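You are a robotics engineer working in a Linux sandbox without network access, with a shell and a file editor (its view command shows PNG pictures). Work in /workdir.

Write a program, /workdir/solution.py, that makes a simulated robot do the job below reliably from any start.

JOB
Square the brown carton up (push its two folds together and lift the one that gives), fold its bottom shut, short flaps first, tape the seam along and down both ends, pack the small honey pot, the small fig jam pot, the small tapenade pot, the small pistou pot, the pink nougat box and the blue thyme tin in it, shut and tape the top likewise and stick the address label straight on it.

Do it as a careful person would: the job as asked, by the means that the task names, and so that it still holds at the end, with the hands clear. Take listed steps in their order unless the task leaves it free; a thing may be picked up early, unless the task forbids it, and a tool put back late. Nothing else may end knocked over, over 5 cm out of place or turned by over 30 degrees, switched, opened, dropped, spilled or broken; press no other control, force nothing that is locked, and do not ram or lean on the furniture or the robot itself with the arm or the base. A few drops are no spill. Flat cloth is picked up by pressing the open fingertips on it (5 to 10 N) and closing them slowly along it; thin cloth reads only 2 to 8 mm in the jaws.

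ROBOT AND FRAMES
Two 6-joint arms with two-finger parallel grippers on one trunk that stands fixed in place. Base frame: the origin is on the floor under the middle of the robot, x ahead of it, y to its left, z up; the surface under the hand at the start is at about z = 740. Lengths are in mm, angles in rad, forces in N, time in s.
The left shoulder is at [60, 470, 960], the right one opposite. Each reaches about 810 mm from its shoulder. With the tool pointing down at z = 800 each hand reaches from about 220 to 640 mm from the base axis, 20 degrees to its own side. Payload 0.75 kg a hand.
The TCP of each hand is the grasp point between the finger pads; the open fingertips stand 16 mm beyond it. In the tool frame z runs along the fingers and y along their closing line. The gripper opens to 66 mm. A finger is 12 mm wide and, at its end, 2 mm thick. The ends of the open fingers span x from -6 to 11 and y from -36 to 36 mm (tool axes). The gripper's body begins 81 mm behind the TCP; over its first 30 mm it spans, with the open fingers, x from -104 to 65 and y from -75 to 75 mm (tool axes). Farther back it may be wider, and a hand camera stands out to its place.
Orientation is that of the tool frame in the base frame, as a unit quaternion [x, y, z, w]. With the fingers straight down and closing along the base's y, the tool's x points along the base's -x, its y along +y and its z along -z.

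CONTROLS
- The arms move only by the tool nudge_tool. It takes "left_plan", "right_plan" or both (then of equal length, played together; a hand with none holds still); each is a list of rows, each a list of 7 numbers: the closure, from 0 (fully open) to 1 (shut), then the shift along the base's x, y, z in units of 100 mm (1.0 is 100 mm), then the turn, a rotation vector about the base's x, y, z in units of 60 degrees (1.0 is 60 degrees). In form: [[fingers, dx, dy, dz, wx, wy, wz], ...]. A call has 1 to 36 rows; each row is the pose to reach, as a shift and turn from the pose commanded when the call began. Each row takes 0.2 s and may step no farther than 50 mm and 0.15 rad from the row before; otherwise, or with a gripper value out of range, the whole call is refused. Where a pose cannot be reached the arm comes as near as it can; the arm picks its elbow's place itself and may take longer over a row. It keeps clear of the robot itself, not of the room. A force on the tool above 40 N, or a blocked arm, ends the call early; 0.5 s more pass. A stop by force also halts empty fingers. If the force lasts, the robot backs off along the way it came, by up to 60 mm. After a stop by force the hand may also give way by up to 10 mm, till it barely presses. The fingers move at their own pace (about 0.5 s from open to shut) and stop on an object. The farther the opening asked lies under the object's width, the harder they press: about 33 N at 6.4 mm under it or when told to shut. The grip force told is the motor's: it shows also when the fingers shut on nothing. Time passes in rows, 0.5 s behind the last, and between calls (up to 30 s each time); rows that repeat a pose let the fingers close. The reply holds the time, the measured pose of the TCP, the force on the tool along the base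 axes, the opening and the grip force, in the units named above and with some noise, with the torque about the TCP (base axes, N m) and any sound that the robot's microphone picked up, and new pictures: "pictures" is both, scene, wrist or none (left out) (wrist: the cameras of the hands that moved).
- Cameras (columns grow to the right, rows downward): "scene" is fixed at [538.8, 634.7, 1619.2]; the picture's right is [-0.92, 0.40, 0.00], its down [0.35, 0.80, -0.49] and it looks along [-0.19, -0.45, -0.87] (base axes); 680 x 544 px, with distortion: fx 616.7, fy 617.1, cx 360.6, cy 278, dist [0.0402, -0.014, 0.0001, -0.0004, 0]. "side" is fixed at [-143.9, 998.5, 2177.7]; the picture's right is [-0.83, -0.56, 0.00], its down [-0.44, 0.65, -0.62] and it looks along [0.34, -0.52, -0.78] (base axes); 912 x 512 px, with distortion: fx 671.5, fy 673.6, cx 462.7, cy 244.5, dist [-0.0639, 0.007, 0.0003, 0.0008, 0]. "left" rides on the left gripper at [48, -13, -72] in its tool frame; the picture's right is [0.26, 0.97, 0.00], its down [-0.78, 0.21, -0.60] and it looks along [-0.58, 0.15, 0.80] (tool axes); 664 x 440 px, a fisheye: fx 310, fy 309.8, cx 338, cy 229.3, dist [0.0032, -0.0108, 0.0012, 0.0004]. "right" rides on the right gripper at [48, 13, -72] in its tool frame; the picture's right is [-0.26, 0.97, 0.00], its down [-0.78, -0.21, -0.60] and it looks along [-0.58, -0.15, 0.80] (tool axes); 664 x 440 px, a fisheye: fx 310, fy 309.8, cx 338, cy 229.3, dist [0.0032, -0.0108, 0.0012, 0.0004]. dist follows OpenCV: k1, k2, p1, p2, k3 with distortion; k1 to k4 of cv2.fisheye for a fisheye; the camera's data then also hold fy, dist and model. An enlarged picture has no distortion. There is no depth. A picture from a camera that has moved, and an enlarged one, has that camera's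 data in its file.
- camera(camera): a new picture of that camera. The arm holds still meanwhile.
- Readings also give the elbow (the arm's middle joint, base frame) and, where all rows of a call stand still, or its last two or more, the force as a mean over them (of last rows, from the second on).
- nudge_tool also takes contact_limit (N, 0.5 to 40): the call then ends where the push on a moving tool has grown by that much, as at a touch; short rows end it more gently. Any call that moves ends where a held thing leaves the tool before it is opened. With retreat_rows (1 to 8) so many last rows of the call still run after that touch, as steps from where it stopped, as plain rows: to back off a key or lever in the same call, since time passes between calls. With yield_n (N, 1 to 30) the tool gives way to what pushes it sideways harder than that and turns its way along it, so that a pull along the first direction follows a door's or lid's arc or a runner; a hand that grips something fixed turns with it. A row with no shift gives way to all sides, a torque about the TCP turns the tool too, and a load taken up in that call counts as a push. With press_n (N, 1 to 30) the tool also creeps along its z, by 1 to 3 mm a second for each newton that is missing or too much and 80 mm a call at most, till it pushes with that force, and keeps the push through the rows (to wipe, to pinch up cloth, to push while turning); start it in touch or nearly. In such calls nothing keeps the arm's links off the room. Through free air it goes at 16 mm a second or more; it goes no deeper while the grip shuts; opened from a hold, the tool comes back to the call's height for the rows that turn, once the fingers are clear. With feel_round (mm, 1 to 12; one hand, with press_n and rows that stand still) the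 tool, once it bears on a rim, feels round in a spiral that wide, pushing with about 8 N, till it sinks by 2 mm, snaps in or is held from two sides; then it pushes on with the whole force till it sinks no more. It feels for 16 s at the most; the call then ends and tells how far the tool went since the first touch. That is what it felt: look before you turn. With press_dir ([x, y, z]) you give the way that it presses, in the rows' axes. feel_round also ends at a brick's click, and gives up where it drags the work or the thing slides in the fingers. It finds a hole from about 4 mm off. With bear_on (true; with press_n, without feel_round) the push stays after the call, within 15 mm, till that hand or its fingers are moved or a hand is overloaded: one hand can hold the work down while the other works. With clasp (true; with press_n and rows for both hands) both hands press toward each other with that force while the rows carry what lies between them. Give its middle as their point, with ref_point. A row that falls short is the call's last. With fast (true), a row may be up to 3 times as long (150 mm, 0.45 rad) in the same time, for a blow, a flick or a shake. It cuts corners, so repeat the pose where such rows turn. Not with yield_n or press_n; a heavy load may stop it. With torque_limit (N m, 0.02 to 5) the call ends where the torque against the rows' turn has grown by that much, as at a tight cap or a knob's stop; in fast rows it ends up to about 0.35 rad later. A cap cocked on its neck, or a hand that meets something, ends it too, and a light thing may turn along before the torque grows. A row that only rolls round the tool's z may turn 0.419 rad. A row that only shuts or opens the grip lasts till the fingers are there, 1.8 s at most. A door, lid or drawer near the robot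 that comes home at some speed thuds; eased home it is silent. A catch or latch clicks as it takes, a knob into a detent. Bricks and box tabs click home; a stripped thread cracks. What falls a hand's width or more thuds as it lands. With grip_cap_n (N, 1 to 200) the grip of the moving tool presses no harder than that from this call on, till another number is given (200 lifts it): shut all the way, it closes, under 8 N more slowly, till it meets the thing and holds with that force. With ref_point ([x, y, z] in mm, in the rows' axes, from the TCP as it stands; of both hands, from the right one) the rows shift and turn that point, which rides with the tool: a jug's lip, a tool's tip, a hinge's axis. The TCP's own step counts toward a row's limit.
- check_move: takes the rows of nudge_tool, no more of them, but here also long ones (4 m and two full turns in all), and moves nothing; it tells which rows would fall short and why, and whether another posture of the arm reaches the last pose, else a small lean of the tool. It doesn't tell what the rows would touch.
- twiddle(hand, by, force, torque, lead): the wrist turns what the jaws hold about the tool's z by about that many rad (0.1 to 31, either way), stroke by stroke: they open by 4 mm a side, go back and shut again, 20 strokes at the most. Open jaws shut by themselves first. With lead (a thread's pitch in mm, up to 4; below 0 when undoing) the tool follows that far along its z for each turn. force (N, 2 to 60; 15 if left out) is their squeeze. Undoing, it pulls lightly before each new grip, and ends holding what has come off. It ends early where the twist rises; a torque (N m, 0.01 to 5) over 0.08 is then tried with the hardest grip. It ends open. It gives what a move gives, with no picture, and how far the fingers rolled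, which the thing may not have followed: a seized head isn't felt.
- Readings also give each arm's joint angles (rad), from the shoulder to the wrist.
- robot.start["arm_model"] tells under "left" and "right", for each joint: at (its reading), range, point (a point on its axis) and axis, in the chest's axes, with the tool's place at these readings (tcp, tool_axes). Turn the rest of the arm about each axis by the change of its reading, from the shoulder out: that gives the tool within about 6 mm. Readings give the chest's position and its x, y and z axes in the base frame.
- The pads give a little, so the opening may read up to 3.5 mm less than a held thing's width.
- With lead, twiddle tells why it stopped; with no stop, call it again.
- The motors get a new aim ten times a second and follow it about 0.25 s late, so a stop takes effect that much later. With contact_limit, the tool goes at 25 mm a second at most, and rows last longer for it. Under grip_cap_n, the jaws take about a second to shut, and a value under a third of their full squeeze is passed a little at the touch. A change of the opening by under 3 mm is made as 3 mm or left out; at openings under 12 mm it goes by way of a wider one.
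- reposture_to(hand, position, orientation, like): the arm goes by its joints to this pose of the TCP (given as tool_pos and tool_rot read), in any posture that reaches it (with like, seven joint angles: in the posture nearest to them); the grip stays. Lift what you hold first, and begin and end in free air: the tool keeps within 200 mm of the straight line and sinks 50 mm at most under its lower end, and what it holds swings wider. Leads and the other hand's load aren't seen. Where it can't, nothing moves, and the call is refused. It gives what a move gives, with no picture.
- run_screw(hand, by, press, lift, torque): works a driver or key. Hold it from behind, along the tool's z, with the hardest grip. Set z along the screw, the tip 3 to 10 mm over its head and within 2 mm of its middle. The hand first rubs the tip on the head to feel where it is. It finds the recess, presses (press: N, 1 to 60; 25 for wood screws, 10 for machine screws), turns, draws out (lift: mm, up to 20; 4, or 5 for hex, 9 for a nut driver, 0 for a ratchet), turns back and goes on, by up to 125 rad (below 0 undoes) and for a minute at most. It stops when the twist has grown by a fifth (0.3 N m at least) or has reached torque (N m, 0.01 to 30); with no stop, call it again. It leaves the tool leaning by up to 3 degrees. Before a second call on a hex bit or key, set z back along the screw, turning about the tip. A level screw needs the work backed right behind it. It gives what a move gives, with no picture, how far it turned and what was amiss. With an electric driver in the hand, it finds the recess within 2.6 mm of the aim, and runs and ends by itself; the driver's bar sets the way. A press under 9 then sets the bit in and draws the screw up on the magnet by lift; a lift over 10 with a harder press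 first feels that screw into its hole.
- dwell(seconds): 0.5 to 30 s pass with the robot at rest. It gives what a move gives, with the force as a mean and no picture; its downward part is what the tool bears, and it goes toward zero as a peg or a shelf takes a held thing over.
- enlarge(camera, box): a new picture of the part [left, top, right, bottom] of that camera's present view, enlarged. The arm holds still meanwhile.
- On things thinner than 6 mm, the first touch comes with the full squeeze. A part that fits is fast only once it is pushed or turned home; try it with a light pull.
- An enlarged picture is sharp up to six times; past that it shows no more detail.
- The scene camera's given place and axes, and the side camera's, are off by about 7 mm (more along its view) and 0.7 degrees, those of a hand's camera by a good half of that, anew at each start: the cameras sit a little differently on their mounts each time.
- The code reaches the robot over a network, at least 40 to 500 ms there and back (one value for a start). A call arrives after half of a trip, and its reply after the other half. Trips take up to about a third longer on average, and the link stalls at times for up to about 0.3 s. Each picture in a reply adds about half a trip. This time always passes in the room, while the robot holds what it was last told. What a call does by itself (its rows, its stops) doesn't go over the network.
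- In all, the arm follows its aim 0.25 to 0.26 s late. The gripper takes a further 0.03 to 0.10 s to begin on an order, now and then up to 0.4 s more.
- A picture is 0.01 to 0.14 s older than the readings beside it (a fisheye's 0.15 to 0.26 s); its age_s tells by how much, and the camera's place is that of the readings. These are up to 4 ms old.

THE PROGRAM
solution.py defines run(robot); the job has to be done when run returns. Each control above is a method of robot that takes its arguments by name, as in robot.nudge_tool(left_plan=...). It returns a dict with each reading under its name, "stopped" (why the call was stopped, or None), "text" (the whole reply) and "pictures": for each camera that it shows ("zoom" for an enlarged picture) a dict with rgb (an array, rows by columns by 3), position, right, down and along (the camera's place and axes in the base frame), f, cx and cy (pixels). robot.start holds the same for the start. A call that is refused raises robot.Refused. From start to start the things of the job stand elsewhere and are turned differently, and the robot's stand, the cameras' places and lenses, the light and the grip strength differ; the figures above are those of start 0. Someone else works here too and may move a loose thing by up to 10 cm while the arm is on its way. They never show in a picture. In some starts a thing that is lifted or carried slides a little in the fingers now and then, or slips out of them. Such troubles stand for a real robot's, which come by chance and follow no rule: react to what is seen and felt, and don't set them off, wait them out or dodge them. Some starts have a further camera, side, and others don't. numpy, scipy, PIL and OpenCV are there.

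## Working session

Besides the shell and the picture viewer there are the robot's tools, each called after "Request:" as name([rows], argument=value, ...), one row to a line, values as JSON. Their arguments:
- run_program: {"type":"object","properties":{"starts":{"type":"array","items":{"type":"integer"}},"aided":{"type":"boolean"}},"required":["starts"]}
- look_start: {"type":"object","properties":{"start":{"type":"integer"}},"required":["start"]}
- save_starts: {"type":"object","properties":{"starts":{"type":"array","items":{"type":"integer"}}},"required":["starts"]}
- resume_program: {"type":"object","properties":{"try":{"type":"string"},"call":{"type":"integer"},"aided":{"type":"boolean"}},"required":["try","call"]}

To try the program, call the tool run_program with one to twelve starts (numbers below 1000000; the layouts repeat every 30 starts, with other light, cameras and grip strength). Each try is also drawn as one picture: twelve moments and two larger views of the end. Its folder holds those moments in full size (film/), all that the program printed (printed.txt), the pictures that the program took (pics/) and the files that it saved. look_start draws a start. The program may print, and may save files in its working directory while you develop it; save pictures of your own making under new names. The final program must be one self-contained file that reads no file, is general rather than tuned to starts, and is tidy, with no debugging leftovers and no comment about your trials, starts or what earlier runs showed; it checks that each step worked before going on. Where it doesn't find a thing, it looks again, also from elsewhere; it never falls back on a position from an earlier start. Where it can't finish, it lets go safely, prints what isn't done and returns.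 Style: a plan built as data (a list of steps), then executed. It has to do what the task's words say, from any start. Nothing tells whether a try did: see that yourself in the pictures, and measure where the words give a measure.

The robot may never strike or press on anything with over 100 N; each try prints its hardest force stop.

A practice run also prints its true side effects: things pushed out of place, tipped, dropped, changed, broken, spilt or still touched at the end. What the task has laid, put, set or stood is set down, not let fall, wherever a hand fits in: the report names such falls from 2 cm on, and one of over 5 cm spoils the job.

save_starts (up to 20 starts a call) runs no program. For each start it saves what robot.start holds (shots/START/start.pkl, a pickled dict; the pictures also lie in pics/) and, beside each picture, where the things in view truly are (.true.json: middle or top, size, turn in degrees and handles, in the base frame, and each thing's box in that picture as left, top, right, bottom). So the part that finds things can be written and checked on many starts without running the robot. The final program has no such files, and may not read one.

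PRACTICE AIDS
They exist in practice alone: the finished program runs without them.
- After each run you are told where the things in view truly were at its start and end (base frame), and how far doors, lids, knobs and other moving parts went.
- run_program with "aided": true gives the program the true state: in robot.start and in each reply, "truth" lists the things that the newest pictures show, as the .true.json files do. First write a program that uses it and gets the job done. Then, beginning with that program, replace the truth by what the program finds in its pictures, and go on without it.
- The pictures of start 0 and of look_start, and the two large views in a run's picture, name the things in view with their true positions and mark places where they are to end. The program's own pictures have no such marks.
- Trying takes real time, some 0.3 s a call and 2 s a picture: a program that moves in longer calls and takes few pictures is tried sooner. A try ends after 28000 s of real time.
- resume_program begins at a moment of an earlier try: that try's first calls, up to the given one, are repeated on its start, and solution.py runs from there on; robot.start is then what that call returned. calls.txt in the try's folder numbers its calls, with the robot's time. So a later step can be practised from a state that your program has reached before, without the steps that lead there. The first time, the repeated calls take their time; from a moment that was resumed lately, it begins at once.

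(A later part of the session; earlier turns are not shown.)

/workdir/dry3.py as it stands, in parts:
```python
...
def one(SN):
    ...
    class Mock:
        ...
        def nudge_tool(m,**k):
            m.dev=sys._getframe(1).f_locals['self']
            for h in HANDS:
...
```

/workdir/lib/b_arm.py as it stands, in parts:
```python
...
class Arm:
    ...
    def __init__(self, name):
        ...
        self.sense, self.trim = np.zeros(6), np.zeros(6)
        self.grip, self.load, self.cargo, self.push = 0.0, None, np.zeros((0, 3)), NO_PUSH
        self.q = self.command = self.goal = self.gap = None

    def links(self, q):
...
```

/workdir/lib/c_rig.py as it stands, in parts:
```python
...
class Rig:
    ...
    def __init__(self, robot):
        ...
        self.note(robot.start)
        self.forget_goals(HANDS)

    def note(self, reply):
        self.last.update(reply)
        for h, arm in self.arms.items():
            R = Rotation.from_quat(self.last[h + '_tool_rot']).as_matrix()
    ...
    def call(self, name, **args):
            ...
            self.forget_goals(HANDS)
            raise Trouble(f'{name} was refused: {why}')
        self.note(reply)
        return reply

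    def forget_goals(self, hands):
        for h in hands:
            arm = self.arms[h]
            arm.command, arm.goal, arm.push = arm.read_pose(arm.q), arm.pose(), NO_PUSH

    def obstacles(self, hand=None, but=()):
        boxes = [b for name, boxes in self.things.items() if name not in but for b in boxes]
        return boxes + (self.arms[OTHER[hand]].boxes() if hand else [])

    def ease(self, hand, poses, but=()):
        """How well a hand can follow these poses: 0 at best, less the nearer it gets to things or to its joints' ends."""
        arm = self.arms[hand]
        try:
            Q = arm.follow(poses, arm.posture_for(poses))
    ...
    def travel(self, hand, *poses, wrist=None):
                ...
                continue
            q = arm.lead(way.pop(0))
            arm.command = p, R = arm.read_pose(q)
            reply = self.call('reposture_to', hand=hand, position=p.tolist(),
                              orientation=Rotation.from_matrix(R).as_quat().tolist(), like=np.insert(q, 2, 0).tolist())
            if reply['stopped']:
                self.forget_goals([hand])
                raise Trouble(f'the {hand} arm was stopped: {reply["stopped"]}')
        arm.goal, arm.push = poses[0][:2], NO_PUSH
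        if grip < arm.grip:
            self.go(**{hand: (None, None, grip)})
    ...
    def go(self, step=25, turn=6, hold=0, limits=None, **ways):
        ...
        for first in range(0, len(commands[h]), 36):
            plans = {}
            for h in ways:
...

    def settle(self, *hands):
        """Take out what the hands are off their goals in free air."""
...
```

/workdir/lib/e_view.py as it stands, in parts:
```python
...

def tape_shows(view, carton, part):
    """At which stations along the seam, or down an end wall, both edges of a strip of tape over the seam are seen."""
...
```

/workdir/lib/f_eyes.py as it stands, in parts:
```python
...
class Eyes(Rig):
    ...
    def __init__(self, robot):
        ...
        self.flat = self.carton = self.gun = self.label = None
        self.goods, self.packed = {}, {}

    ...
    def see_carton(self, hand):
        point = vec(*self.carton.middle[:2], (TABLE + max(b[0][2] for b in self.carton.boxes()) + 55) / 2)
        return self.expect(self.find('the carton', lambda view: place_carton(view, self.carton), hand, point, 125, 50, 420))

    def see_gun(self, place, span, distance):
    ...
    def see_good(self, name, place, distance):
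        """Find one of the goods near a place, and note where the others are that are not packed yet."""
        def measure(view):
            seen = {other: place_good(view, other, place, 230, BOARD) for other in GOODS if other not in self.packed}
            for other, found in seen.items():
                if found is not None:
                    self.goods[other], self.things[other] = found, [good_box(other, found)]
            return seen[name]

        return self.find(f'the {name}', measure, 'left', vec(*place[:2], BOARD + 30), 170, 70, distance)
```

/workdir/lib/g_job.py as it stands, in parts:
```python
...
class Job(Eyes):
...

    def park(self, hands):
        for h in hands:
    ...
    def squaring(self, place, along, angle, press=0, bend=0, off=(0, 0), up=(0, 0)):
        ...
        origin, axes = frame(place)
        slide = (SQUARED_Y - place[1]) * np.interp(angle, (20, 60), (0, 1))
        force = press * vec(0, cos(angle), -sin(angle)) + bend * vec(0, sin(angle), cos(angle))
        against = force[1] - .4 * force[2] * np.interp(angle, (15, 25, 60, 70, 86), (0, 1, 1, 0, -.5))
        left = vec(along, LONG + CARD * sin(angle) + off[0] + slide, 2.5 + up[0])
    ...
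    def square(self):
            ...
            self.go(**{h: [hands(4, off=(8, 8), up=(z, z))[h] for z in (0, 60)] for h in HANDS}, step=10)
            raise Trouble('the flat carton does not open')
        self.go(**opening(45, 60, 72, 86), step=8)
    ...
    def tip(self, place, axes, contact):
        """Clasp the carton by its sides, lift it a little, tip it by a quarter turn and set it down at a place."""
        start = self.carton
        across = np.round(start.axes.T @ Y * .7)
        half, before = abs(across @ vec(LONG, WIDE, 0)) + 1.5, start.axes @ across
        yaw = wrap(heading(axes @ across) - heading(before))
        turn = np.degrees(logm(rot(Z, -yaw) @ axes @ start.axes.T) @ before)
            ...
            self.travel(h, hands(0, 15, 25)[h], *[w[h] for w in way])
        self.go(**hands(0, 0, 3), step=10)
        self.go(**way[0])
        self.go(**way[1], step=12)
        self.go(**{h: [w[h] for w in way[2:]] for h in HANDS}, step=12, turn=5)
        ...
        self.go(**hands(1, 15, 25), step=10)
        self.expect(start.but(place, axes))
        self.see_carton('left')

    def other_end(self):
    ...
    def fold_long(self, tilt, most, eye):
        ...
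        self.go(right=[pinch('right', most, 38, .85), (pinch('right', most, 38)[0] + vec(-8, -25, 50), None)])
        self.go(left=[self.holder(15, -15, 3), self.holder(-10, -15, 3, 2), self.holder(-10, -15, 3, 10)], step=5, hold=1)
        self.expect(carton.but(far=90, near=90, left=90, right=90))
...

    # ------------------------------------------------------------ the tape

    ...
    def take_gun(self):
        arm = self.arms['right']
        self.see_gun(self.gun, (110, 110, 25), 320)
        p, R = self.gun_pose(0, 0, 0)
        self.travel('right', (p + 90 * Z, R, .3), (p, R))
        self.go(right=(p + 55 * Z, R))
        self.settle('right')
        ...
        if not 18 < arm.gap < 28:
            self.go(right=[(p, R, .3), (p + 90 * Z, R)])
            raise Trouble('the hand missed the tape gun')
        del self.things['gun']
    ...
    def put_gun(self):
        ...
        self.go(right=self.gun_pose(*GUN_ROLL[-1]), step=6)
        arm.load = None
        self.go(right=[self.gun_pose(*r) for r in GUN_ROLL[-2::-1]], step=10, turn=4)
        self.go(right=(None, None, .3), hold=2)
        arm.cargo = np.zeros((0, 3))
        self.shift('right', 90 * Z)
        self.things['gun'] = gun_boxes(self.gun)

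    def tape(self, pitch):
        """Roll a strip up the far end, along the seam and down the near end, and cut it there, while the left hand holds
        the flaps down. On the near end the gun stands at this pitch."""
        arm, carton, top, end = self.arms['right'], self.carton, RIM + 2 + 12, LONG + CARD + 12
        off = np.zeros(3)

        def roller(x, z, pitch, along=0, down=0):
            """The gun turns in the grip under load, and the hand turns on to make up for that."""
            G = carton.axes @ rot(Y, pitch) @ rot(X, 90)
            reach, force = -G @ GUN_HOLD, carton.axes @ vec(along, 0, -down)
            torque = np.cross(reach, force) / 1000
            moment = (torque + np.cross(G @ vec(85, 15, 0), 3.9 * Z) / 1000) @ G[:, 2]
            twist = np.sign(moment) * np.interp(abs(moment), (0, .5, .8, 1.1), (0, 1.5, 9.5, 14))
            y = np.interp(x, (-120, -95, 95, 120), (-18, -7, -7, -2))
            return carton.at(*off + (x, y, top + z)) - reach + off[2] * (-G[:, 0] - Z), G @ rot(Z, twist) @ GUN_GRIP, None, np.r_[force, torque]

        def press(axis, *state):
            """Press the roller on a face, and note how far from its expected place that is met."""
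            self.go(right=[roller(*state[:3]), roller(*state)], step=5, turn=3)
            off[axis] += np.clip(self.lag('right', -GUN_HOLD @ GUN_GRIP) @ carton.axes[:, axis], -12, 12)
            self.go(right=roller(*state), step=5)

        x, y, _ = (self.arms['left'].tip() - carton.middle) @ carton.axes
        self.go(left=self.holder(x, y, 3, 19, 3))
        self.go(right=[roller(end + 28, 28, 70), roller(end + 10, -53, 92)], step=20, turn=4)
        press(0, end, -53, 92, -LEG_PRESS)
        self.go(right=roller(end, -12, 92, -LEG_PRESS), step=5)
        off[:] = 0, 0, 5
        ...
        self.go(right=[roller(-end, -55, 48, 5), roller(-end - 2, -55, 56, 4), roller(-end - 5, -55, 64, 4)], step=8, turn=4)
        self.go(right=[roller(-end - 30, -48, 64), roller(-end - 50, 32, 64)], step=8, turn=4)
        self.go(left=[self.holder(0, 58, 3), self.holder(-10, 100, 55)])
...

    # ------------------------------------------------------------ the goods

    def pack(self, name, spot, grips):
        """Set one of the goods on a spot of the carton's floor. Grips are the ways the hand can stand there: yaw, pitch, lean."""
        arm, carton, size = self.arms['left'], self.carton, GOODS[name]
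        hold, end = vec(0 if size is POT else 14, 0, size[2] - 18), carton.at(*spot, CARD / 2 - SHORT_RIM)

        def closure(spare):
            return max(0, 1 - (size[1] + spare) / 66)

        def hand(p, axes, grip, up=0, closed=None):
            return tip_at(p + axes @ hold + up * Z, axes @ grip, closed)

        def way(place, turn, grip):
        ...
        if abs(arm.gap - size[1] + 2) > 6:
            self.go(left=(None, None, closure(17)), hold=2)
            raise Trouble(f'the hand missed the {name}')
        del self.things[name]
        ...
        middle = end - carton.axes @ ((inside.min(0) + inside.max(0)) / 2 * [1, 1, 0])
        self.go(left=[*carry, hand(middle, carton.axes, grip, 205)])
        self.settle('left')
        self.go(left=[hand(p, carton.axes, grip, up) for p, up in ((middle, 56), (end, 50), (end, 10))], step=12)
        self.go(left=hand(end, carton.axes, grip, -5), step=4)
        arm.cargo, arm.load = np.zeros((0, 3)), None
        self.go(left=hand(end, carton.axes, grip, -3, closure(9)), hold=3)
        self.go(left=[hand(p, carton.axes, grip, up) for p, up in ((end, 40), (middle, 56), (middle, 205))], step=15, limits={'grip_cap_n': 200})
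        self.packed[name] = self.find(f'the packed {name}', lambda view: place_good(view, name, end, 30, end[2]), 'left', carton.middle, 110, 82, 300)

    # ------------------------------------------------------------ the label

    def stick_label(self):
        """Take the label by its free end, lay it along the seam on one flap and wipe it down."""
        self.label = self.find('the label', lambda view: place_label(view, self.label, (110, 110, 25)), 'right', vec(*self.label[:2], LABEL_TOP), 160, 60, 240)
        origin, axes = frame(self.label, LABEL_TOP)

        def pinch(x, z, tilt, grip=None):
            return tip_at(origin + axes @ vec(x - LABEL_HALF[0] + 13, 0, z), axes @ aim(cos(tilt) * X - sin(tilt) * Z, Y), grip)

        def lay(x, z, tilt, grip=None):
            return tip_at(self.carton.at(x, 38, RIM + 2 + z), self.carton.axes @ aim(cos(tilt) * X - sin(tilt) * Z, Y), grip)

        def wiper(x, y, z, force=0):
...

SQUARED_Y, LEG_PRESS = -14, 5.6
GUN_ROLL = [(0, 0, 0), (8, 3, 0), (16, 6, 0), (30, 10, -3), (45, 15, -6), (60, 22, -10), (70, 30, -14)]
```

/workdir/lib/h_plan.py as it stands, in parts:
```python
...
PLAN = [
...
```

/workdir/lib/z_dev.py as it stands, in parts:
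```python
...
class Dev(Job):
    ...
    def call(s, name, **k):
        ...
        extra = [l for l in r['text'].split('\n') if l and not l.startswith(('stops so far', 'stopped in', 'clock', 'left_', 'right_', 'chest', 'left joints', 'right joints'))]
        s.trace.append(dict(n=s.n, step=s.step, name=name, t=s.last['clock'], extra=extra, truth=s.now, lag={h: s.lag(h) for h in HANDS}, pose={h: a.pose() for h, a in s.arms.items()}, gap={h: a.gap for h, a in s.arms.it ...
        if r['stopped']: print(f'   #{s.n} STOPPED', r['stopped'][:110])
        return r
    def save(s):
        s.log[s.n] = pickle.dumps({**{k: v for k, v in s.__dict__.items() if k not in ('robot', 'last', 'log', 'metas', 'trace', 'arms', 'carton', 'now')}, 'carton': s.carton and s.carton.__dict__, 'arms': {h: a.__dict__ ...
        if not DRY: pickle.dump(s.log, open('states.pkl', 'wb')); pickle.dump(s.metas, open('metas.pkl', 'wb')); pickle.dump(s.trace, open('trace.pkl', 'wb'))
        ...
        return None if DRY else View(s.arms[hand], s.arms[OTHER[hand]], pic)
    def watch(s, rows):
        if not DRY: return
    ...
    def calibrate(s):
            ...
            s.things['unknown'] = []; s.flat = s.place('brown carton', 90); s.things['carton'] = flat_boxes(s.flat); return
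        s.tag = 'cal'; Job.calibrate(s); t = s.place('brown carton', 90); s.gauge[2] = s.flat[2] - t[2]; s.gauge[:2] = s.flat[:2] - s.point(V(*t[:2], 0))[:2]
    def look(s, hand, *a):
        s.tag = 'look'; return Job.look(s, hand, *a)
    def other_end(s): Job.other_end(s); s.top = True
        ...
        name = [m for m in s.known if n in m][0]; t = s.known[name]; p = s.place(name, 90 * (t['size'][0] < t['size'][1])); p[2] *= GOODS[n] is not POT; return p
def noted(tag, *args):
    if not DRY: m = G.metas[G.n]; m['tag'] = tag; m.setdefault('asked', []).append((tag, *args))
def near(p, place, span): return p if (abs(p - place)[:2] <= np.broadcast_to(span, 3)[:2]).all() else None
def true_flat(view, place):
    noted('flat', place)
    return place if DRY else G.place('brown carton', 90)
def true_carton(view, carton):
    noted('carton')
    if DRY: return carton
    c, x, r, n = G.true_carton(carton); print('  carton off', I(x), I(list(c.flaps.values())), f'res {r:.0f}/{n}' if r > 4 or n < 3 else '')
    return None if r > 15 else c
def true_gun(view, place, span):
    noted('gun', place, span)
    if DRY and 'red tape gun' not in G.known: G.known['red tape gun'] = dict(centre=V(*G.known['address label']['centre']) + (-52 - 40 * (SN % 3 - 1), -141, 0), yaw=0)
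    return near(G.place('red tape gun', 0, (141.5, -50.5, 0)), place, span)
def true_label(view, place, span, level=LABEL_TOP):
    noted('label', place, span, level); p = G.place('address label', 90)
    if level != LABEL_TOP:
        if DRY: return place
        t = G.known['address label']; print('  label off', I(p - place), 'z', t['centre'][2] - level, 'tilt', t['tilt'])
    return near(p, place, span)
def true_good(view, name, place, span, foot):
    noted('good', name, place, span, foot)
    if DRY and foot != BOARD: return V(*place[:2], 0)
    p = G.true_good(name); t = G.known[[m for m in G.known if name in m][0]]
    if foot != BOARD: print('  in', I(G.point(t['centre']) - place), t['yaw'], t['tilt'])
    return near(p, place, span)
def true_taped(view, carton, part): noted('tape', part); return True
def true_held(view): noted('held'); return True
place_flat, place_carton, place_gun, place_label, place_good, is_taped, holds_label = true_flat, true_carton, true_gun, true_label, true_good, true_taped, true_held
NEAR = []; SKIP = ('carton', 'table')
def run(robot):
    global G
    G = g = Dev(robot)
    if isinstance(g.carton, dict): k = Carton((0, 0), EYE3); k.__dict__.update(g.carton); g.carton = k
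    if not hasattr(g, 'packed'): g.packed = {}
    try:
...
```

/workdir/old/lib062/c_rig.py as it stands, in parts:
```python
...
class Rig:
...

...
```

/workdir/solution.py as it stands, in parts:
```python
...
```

```bash
cd /workdir && grep -h STOPPED runs/06[4-7]*/printed.txt | cut -c1-170 | sort | uniq -c | sort -rn | head -5; python3 - <<'P'
def edit(p,*pairs):
    s=open(p).read()
    for a,b in pairs:
        assert s.count(a)==1,(p,a,s.count(a)); s=s.replace(a,b)
    open(p,'w').write(s)
def between(p,a,b):
    s=open(p).read(); i=s.index(a); return s[i:s.index(b,i) if b else None]

p='lib/e_view.py'
edit(p,(between(p,'def tape_shows',None),'''def is_taped(view, carton, part):
    """True if both edges of a strip of tape are seen all along the seam, or well down the near or the far wall; else None."""
    if part == 'seam':
        line, facing = [vec(x, 0, RIM + 2) for x in range(-80, 81, 10)], Z
    else:
        facing = X if part == 'far' else -X
        line = [(LONG + CARD) * facing + (RIM - z) * Z for z in range(8, 37, 4)]
    if unit(view.camera[0] - carton.at(*line[0])) @ carton.axes @ facing < .12:
        return None
    uv = view.project(carton.middle + (np.array(line)[:, None] + np.outer(np.arange(-47, 48), Y)) @ carton.axes.T)
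    image, free = cv2.blur(colours(sample(view.rgb, uv))[..., :2], (5, 1)), sample(view.free, uv)
    step = (image[:, 8:] - image[:, :-8]) * (free[:, 8:] * free[:, :-8])[..., None]
    edges = np.sqrt(np.maximum(-(step[:, :-48] * step[:, 48:]).sum(-1), 0))
    strip = cv2.dilate(edges, np.ones((1, 9)))[:, np.minimum(edges, .15).sum(0).argmax()]
    return True if (strip < .045).sum() <= (part == 'seam') else None
'''))

p='lib/c_rig.py'
edit(p,("""            self.forget_goals(HANDS)
            raise Trouble(f'{name} was refused: {why}')
        self.note(reply)
        return reply
""","""            raise Trouble(f'{name} was refused: {why}')
        self.note(reply)
        return reply

    def move(self, name, ends, **args):
        \"\"\"Call a control that takes the hands to these commanded poses. Notes a stop, and a load that has left the fingers.\"\"\"
        gaps, stopped = {h: self.arms[h].gap for h in ends}, self.call(name, **args)['stopped']
        for h, command in ends.items():
            self.arms[h].command = command
        if stopped:
            self.call('dwell', seconds=1)
            self.forget_goals(ends)
            for h in ends:
                if self.arms[h].gap < gaps[h] - 8:
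                    self.arms[h].unload()
            raise Trouble(f'a move was stopped: {stopped}')
"""),
(between(p,"            q = arm.lead(way.pop(0))","        arm.goal, arm.push = poses"),"""            q = arm.lead(way.pop(0))
            p, R = arm.read_pose(q)
            self.move('reposture_to', {hand: (p, R)}, hand=hand, position=p.tolist(),
                      orientation=Rotation.from_matrix(R).as_quat().tolist(), like=np.insert(q, 2, 0).tolist())
            arm.goal, arm.push = arm.pose(), NO_PUSH
"""),
("        arm.goal, arm.push = poses[0][:2], NO_PUSH\n","        arm.goal = poses[0][:2]\n"),
(between(p,"            plans = {}","    def watch"),"""            plans, ends = {}, {}
            for h in ways:
                arm, part = self.arms[h], commands[h][first:first + 36]
                plans[h + '_plan'] = [[float(grip), *((p - arm.command[0]) / 100).tolist(),
                                       *(logm(R @ arm.command[1].T) / np.radians(60)).tolist()] for p, R, grip, _ in part]
                ends[h], arm.grip = part[-1][:2], part[-1][2]
            self.move('nudge_tool', ends, **plans, **(limits or {}))
        for h in ways:
            self.arms[h].goal, self.arms[h].push = rows[h][-1][:2], rows[h][-1][3]

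"""),
("    def settle(self, *hands):",'''    def withdraw(self, hand):
        """Let go of anything but a load, and draw the hand back along its fingers or upward till it is clear."""
        arm, boxes, options = self.arms[hand], self.obstacles(hand), []
        p, R = arm.pose()
        squeezing = not len(arm.cargo) and arm.gap > 66 * (1 - arm.grip) + 1
        self.go(**{hand: (p, R, max(0, 1 - (arm.gap + 12) / 66) if squeezing else arm.grip, NO_PUSH)}, hold=2)
        for way in (-R[:, 2], unit(1.01 * Z - R[:, 2]), Z):
            poses, room = [], []
            while len(poses) < 12 and (not room or room[-1] < 35):
                pose = (p + 20 * way * len(poses), R)
                try:
                    room.append(arm.room(arm.follow([pose], arm.q), boxes).min())
                except Trouble:
                    break
                poses.append(pose)
            options.append((min(room[1:] or room) + min(room[-1], 35) - len(room) / 4, poses[-1]))
        self.go(**{hand: max(options, key=lambda o: o[0])[1]}, step=12)

    def settle(self, *hands):'''))

edit('lib/b_arm.py',("""        self.grip, self.load, self.cargo, self.push = 0.0, None, np.zeros((0, 3)), NO_PUSH
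        self.q = self.command = self.goal = self.gap = None
""","""        self.grip, self.push = 0.0, NO_PUSH
        self.q = self.command = self.goal = self.gap = None
        self.unload()

    def unload(self):
        \"\"\"Nothing is carried: no load (kg, its middle in the tool's frame) and no cargo (points on its skin).\"\"\"
        self.load, self.cargo = None, np.zeros((0, 3))
"""))

p='lib/f_eyes.py'
edit(p,("self.goods, self.packed = {}, {}","self.goods, self.packed, self.guesses = {}, {}, []"),
("""        return self.expect(self.find('the carton', lambda view: place_carton(view, self.carton), hand, point, 125, 50, 420))
""","""
        def measure(view):
            return next(filter(None, (place_carton(view, guess) for guess in [self.carton, *self.guesses])), None)

        self.expect(self.find('the carton', measure, hand, point, 125, 50, 420))
        self.guesses = []
        return self.carton
"""),
("""            seen = {other: place_good(view, other, place, 230, BOARD) for other in GOODS if other not in self.packed}
""","""            seen = {other: place_good(view, other, self.goods.get(other, place), 120 if other in self.goods else 200, BOARD)
                    for other in GOODS if other not in self.packed}
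"""))

p='lib/g_job.py'
edit(p,("""    def park(self, hands):""","""    holding = False  # whether the left hand lies on the carton's flaps

    def attempt(self, title, method, args):
        \"\"\"Do a step. If it fails, take the hands back, look at the carton again and try anew. Tells whether it worked.\"\"\"
        for again in range(4):
            try:
                if again:
                    self.recover()
                getattr(self, method)(**args)
                return True
            except Trouble as trouble:
                print(f'Could not {title}: {trouble}.')
        return False

    def recover(self):
        free = ['right'] if self.holding else HANDS
        for h in free:
            self.withdraw(h)
        if self.carton and not self.holding:
            self.see_carton('left')

    def give_up(self):
        \"\"\"Put the tape gun down if it is held, and take the hands away.\"\"\"
        acts = [(self.put_gun, ())] * (self.arms['right'].load is not None) + [(self.withdraw, (h,)) for h in HANDS] + [(self.park, (HANDS,))]
        for act, args in acts:
            try:
                act(*args)
            except Trouble as trouble:
                print(f'While letting go: {trouble}.')

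    def park(self, hands):"""),
("""            raise Trouble('the flat carton does not open')""","""            self.slide_flat()
            raise Trouble('the flat carton does not open')"""),
("""        start = self.carton
        across =""","""        start = self.carton
        if start.axes[:, 2] @ axes[:, 2] > .7:
            return
        across ="""),
("""        self.go(**hands(0, 0, 3), step=10)
""","""        self.go(**hands(0, 0, 3), step=10)
        self.guesses = [start.but(place, axes)]
"""),
("""        self.expect(start.but(place, axes))
        self.see_carton('left')
""","""        self.expect(self.guesses.pop())
        self.see_carton('left')
"""),
(between(p,"        self.go(left=[self.holder(15, -15, 3), self.holder(-10","    # ------------------------------------------------------------ the tape"),"""        self.hold_down()
        self.expect(carton.but(far=90, near=90, left=90, right=90))
        self.see_carton('right')
        self.holding = True

    def hold_down(self):
        self.go(left=[self.holder(15, -15, 3), self.holder(-10, -15, 3, 2), self.holder(-10, -15, 3, 10)], step=5, hold=1)

"""),
("""            self.go(right=[(p, R, .3), (p + 90 * Z, R)])
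""",""),
("""        arm.load = None
        self.go(right=[self.gun_pose(*r) for r in GUN_ROLL[-2::-1]], step=10, turn=4)
        self.go(right=(None, None, .3), hold=2)
        arm.cargo = np.zeros((0, 3))
""","""        arm.unload()
        self.go(right=[self.gun_pose(*r) for r in GUN_ROLL[-2::-1]], step=10, turn=4)
        self.go(right=(None, None, .3), hold=2)
"""),
("""        arm = self.arms['right']
        self.see_gun(self.gun, (110, 110, 25), 320)
""","""        arm = self.arms['right']
        if arm.load:
            self.put_gun()
        self.see_gun(self.gun, (110, 110, 25), 320)
"""),
("""    def tape(self, pitch):
        \"\"\"Roll a strip up""","""    def tape(self, pitch):
        \"\"\"Tape the seam and both ends, take the hands back, and see that the strip is there.\"\"\"
        arm = self.arms['right']
        if not arm.load:
            raise Trouble('the tape gun is not in the hand')
        if not self.holding:
            self.travel('left', self.holder(15, -35, 95), self.holder(-10, -15, 3))
            self.go(left=self.holder(15, -25, 20), step=10)
            self.hold_down()
        self.holding = False
        try:
            self.roll_tape(pitch)
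        finally:
            p, R = arm.pose()
            x = (p - R @ GUN_GRIP.T @ GUN_HOLD - self.carton.middle) @ self.carton.axes[:, 0]
            out = self.carton.axes[:, 0] * (-25 if x < -LONG else 10 if x > LONG else 0)
            self.go(right=[(p + out + 7 * Z, R, None, NO_PUSH), (p + 1.8 * out + 87 * Z, R)], step=8)
            x, y, _ = (self.arms['left'].tip() - self.carton.middle) @ self.carton.axes
            self.go(left=[self.holder(x, y, 3), self.holder(x - 10, y + 40, 55)])
            self.go(right=[self.gun_pose(85, 40, -5, 200, 200), self.gun_pose(75, 35, -14, 100)], step=15)
        self.see_carton('left')
        for part, point, where in (('seam', (0, 0, RIM), (130, 60, 280)), ('near', (-LONG, 0, RIM - 25), (125, 30, 230)),
                                   ('far', (LONG, 0, RIM - 25), (68, 30, 220))):
            self.find(f'the tape ({part})', lambda view: is_taped(view, self.carton, part), 'left', self.carton.at(*point), *where)

    def roll_tape(self, pitch):
        \"\"\"Roll a strip up"""),
("arm, carton, top, end = self.arms['right'], self.carton, RIM + 2 + 12,","carton, top, end = self.carton, RIM + 2 + 12,"),
(between(p,"        self.go(right=[roller(-end - 30, -48, 64)","\n    # ------------------------------------------------------------ the goods"),""),
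("""    def pack(self, name, spot, grips):
        \"\"\"Set one of the goods on a spot of the carton's floor. Grips are the ways the hand can stand there: yaw, pitch, lean.\"\"\"
        arm, carton, size = self.arms['left'], self.carton, GOODS[name]
        hold, end = vec(0 if size is POT else 14, 0, size[2] - 18), carton.at(*spot, CARD / 2 - SHORT_RIM)
""","""    def pack(self, name, spot, grips):
        \"\"\"Set one of the goods on a spot of the carton's floor. Grips are the ways the hand can stand there: yaw, pitch, lean.\"\"\"
        end, span = self.carton.at(*spot, CARD / 2 - SHORT_RIM), 120 if name in self.packed else 30
        if name not in self.packed:
            self.fetch(name, end, grips)
        self.packed[name] = self.find(f'the packed {name}', lambda view: place_good(view, name, end, span, end[2]), 'left', self.carton.middle, 110, 82, 300)

    def fetch(self, name, end, grips):
        arm, carton, size = self.arms['left'], self.carton, GOODS[name]
        hold = vec(0 if size is POT else 14, 0, size[2] - 18)
"""),
("""            self.go(left=(None, None, closure(17)), hold=2)
""","""            self.go(left=(None, None, closure(17)), hold=2, limits={'grip_cap_n': 200})
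"""),
(between(p,"        self.go(left=[*carry, hand(middle, carton.axes, grip, 205)])","\n    # ------------------------------------------------------------ the label"),"""        try:
            self.go(left=[*carry, hand(middle, carton.axes, grip, 205)])
            self.settle('left')
            self.go(left=[hand(p, carton.axes, grip, up) for p, up in ((middle, 56), (end, 50), (end, 10))], step=12)
            self.go(left=hand(end, carton.axes, grip, -5), step=4)
            if self.lag('left')[2] > 16:
                raise Trouble(f'the {name} does not reach the floor of the carton')
        except Trouble:
            here = arm.pose()[0]
            if arm.load:
                back = carry[:1] + [w for w in carry[1:] if norm((w[0] - down[0])[:2]) < norm((here - down[0])[:2])]
                self.go(left=[(vec(*here[:2], back[-1][0][2]), None), *back[::-1], down], step=15)
            elif abs(here[1] - carton.middle[1]) < WIDE:
                self.packed[name] = end
            arm.unload()
            self.go(left=(None, None, closure(12)), hold=3, limits={'grip_cap_n': 200})
            raise
        arm.unload()
        self.packed[name] = end
        self.go(left=hand(end, carton.axes, grip, -3, closure(9)), hold=3)
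        self.go(left=[hand(p, carton.axes, grip, up) for p, up in ((end, 40), (middle, 56), (middle, 205))], step=15, limits={'grip_cap_n': 200})
"""),
(between(p,"    def stick_label(self):","\n\nSQUARED_Y"),'''    def wiper(self, x, y, z, force=0):
        return self.holder(x, LABEL_ASIDE + y, 3 + z, force, grip=.6)

    def see_label(self, x, z, span):
        """How far the label is off the place x along the carton and z above it, as the left hand's camera sees it."""
        p, turn = self.carton.at(x, LABEL_ASIDE, RIM + 2 + z), heading(self.carton.axes[:, 0])
        place = vec(*p[:2], turn)
        return self.find('the label', lambda view: place_label(view, place, span, p[2]), 'left', p, 130, 70, 260) - place

    def lay_label(self):
        """Take the label by its free end, lay it along the seam on one flap and press its other end on."""
        self.label = self.find('the label', lambda view: place_label(view, self.label, (110, 110, 25)), 'right', vec(*self.label[:2], LABEL_TOP), 160, 60, 240)
        origin, axes = frame(self.label, LABEL_TOP)
        self.things['feeder'], off = feeder_boxes(self.label), np.zeros(3)

        def pinch(x, z, tilt, grip=None):
            return tip_at(origin + axes @ vec(x - LABEL_HALF[0] + 13, 0, z), axes @ aim(cos(tilt) * X - sin(tilt) * Z, Y), grip)

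        def lay(x, z, tilt):
            turn = rot(Z, -off[2])
            middle = self.carton.at(0, LABEL_ASIDE, RIM + 2 + z) - turn @ vec(*off[:2], 0)
            return tip_at(middle + turn @ self.carton.axes[:, 0] * x, turn @ self.carton.axes @ aim(cos(tilt) * X - sin(tilt) * Z, Y), None)

        self.travel('right', pinch(-45, 12, 15, .6), pinch(0, 0, 15), lay(-38, 70, 5), lay(-42, 6, 22))
        self.go(right=pinch(-25, 3, 15))
        self.settle('right')
        self.go(right=pinch(0, 0, 15), step=8)
        self.go(right=(None, None, 1), hold=3)
        self.go(right=[pinch(-4, 8, 10), pinch(-15, 30, 5)], step=5)
        self.go(right=[pinch(-40, 90, 5), lay(-38, 70, 5)], step=15)
        self.settle('right')
        try:
            off[:] = self.see_label(4, 66, (25, 25, 27))
        except Trouble:
            self.go(right=[pinch(-40, 90, 5), pinch(-15, 30, 5), pinch(0, 2, 15), pinch(0, 2, 15, .6), pinch(-45, 12, 15)], step=10)
            raise
        self.labelled, self.things['label'] = True, [box((-60, -50, 0), (60, 50, 70), self.carton.at(0, LABEL_ASIDE, RIM), self.carton.axes)]
        self.travel('left', self.wiper(27, 120, 70), self.wiper(27, 0, 0))
        del self.things['label']
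        self.go(right=lay(-38, 42, 5), step=10)
        self.go(right=[lay(-38, 25, 5), lay(-41, 14, 14), lay(-42, 6, 22)], step=4, turn=3)
        self.go(left=[self.wiper(27, 0, 30), self.wiper(27, 0, 0), self.wiper(27, 0, 0, 8)], step=10)
        self.go(left=self.wiper(12, 0, 0, 8), step=5)
        self.go(right=(None, None, .85), hold=2)
        self.go(right=[lay(-70, 6, 22), lay(-100, 25, 22)], step=5)
        self.go(right=lay(-110, 80, 22))

    def stick_label(self):
        """Lay the label on, wipe it down from end to end, and see that it is straight."""
        if self.labelled:
            self.travel('left', self.wiper(12, 0, 50), self.wiper(12, 0, 0))
            self.go(left=[self.wiper(12, 0, 0), self.wiper(12, 0, 0, 8)], step=10)
        else:
            self.lay_label()
        self.go(left=[self.wiper(-34, 0, 0, 8), self.wiper(34, 0, 0, 8)], step=8)
        self.go(left=[self.wiper(34, 0, 0), self.wiper(34, 0, 20), self.wiper(20, 130, 90)])
        if abs(self.see_label(0, 0, (40, 40, 27))[2]) > 8:
            raise Trouble('the label is not straight')
'''),
("SQUARED_Y, LEG_PRESS = -14, 5.6","SQUARED_Y, LEG_PRESS, LABEL_ASIDE = -14, 5.6, 38"),
("    holding = False  # whether the left hand lies on the carton's flaps\n","    holding = False  # whether the left hand lies on the carton's flaps\n    labelled = False  # whether the label has been brought to the carton\n"))

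open('lib/i_run.py','w').write('''

def run(robot):
    job = Job(robot)
    for k, step in enumerate(PLAN):
        if not job.attempt(*step):
            job.give_up()
            print('Not done:', '; '.join(title for title, _, _ in PLAN[k:]))
            return
    print('The carton is packed, taped and labelled.')
''')

p='lib/z_dev.py'
s=open(p).read(); s=s[:s.index('def noted(')]+'''def noted(tag, *args):
    if not DRY: m = G.metas[G.n]; m['tag'] = tag; m.setdefault('asked', []).append((tag, *args))
def near(p, place, span): return p if (abs(p - place)[:2] <= np.broadcast_to(span, 3)[:2]).all() else None
REAL = dict(flat=place_flat, carton=place_carton, gun=place_gun, label=place_label, good=place_good, tape=is_taped)
def report(what, f, name, true, lim=(5, 5, 2.5)):
    if f is None: print(f'({what} unseen #{G.n})', end=' ')
    elif any(name in n for n in G.now):
        e = f - true(); e[2] = wrap(e[2], 180)
        if (abs(e) > lim).any(): print(f'({what} err {I(e)} #{G.n})', end=' ')
    return f
def place_flat(view, place):
    noted('flat', place)
    return place if DRY else report('flat', REAL['flat'](view, place), 'carton back wall', lambda: G.place('brown carton', 90))
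def place_carton(view, carton):
    noted('carton')
    if DRY: return carton
    c = REAL['carton'](view, carton)
    if c is None: print(f'(carton unseen #{G.n})', end=' '); return c
    d = np.r_[(c.middle - carton.middle)[:2], np.degrees(logm(c.axes @ carton.axes.T))[2], c.skew, [c.flaps[n] - carton.flaps[n] for n in FLAPS]]
    if (abs(d) > (20, 20, 5, 8, 9, 9, 6, 6)).any(): print(f'(carton off {I(d)})', end=' ')
    if G.now:
        t, x, r, n = G.true_carton(c); e = np.r_[-x[:3], c.skew - x[3], [c.flaps[n] - t.flaps[n] for n in FLAPS]]
        if n > 2 and (r > 6 or (abs(e) > (5, 6.5, 2.2, 4, 9, 9, 7, 7)).any()): print(f'(carton err {I(e)} res {r:.0f} #{G.n})', end=' ')
    return c
def place_gun(view, place, span):
    noted('gun', place, span)
    if not DRY: return report('gun', REAL['gun'](view, place, span), 'tape gun', lambda: G.place('red tape gun', 0, (141.5, -50.5, 0)), (8, 8, 2.5))
    if 'red tape gun' not in G.known: G.known['red tape gun'] = dict(centre=V(*G.known['address label']['centre']) + (-52 - 40 * (SN % 3 - 1), -141, 0), yaw=0)
    return G.place('red tape gun', 0, (141.5, -50.5, 0))
def place_label(view, place, span, level=LABEL_TOP):
    noted('label', place, span, level)
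    if DRY: return G.place('address label', 90) if level == LABEL_TOP else place
    f = report('label', REAL['label'](view, place, span, level), 'address label', lambda: G.place('address label', 90))
    if level != LABEL_TOP and f is not None: print('label', I(f - place), end=' ')
    return f
def place_good(view, name, place, span, foot):
    noted('good', name, place, span, foot)
    if DRY: return V(*place[:2], 0) if foot != BOARD else G.true_good(name)
    f = REAL['good'](view, name, place, span, foot)
    if f is None and span > 50 and name != PLAN[G.step][2].get('name'): return f
    if f is not None and foot != BOARD and norm(f[:2] - place[:2]) > 8: print(f'(in {I(f[:2] - place[:2])})', end=' ')
    return report(name, f, name, lambda: G.true_good(name), (5, 5, 4))
def is_taped(view, carton, part):
    noted('tape', part); ok = DRY or REAL['tape'](view, carton, part)
    if not ok: print(f'({part} unseen #{G.n})', end=' ')
    return ok
NEAR = []; SKIP = ('carton', 'table')
def run(robot):
    global G
    G = g = Dev(robot)
    if isinstance(g.carton, dict): k = Carton((0, 0), EYE3); k.__dict__.update(g.carton); g.carton = k
    if STATE and 'holding' not in STATE: g.holding = PLAN[g.step][1] in ('take_gun', 'tape')
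    try:
        for g.step in range(g.step, min(LAST + 1, len(PLAN))):
            g.save(); print(f'{g.step}#{g.n}', end=' ')
            if not g.attempt(*PLAN[g.step]):
                print('\\nDRY TROUBLE' if DRY else 'GAVE UP', g.step, g.n); g.give_up(); g.n += .5; return
        g.step += 1; print(f'[end] #{g.n} {g.last["clock"]:.0f}s')
    finally: g.save()
'''
s=s.replace("not in ('robot', 'last',","not in ('robot', 'guesses', 'last',").replace("        if r['stopped']: print(f'   #{s.n} STOPPED', r['stopped'][:110])\n","        if r['stopped']: print(f'#{s.n} STOPPED', end=' ')\n")
s=s.replace("s.tag = 'cal'; Job.calibrate(s); t =","s.tag = 'cal'; Job.calibrate(s)\n        if not s.known: return\n        t =").replace("lag={h: s.lag(h) for h in HANDS}","goal={h: a.goal for h, a in s.arms.items()}, lag={h: s.lag(h) for h in HANDS}")
s=s.replace("    def save(s):","""    def go(s, *a, **k):
        Job.go(s, *a, **k); s.trace[-1].update(lag={h: s.lag(h) for h in HANDS}, rlag=s.lag('right', -GUN_HOLD @ GUN_GRIP))
    def save(s):""")
open(p,'w').write(s)
P
./mk3.sh 99; export OMP_NUM_THREADS=1; sed -i "s/m.dev=sys._getframe(1)/m.dev=sys._getframe(1)/" dry3.py; python3 dry3.py 0 3 11 20 24 27
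```

```text
      1 [24] #444 [25] #457    #460 STOPPED stopped in row 4 (right hand): the force on the tool passed its limit at 40 N (the readings are from after the
      1 [21] #387    #395 STOPPED stopped in row 22 (left hand): the force on the tool passed its limit at 40 N (the readings are from after the
      1 [21] #386    #394 STOPPED stopped in row 22 (left hand): the force on the tool passed its limit at 40 N (the readings are from after the
      1 [16] #286    #297 STOPPED stopped in row 5 (left hand): the held thing left the tool; the commanded pose is now the measured one
      1    #391 STOPPED stopped in row 11 (left hand): the force on the tool passed its limit at 40 N (the readings are from after the
sim 929 s, cpu 27 s
3 l honey pot 1 24:7 #34 
3 l thyme tin 1 20:5 #34 
8 r feeder 1 24:-1 #130 
9 r card 6 0:-1 3:-1 11:-1 20:-1 24:-1 #133 
13 l honey pot 1 24:6 #194 
19 l board 6 0:2 11:2 20:2 27:2 3:2 #299 
20 l board 6 0:8 11:8 20:8 27:8 3:8 #320 
21 l LIMIT 6 0:0 11:0 20:0 27:0 3:0 #338 [[33,47,41,17,81,32],[33,47,48,17,75,30]]
23 r stand 6 0:7 11:7 20:7 27:7 3:7 #383 
24 r feeder 1 24:-1 #402 
25 r card 6 0:-3 11:-3 20:-3 27:-3 3:-3 #407 
27 r feeder 6 0:-1 11:-1 20:-1 27:-1 3:-1 #450 
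27 r stand 6 24:-7 0:-1 11:-1 20:-1 27:-1 #453 
```

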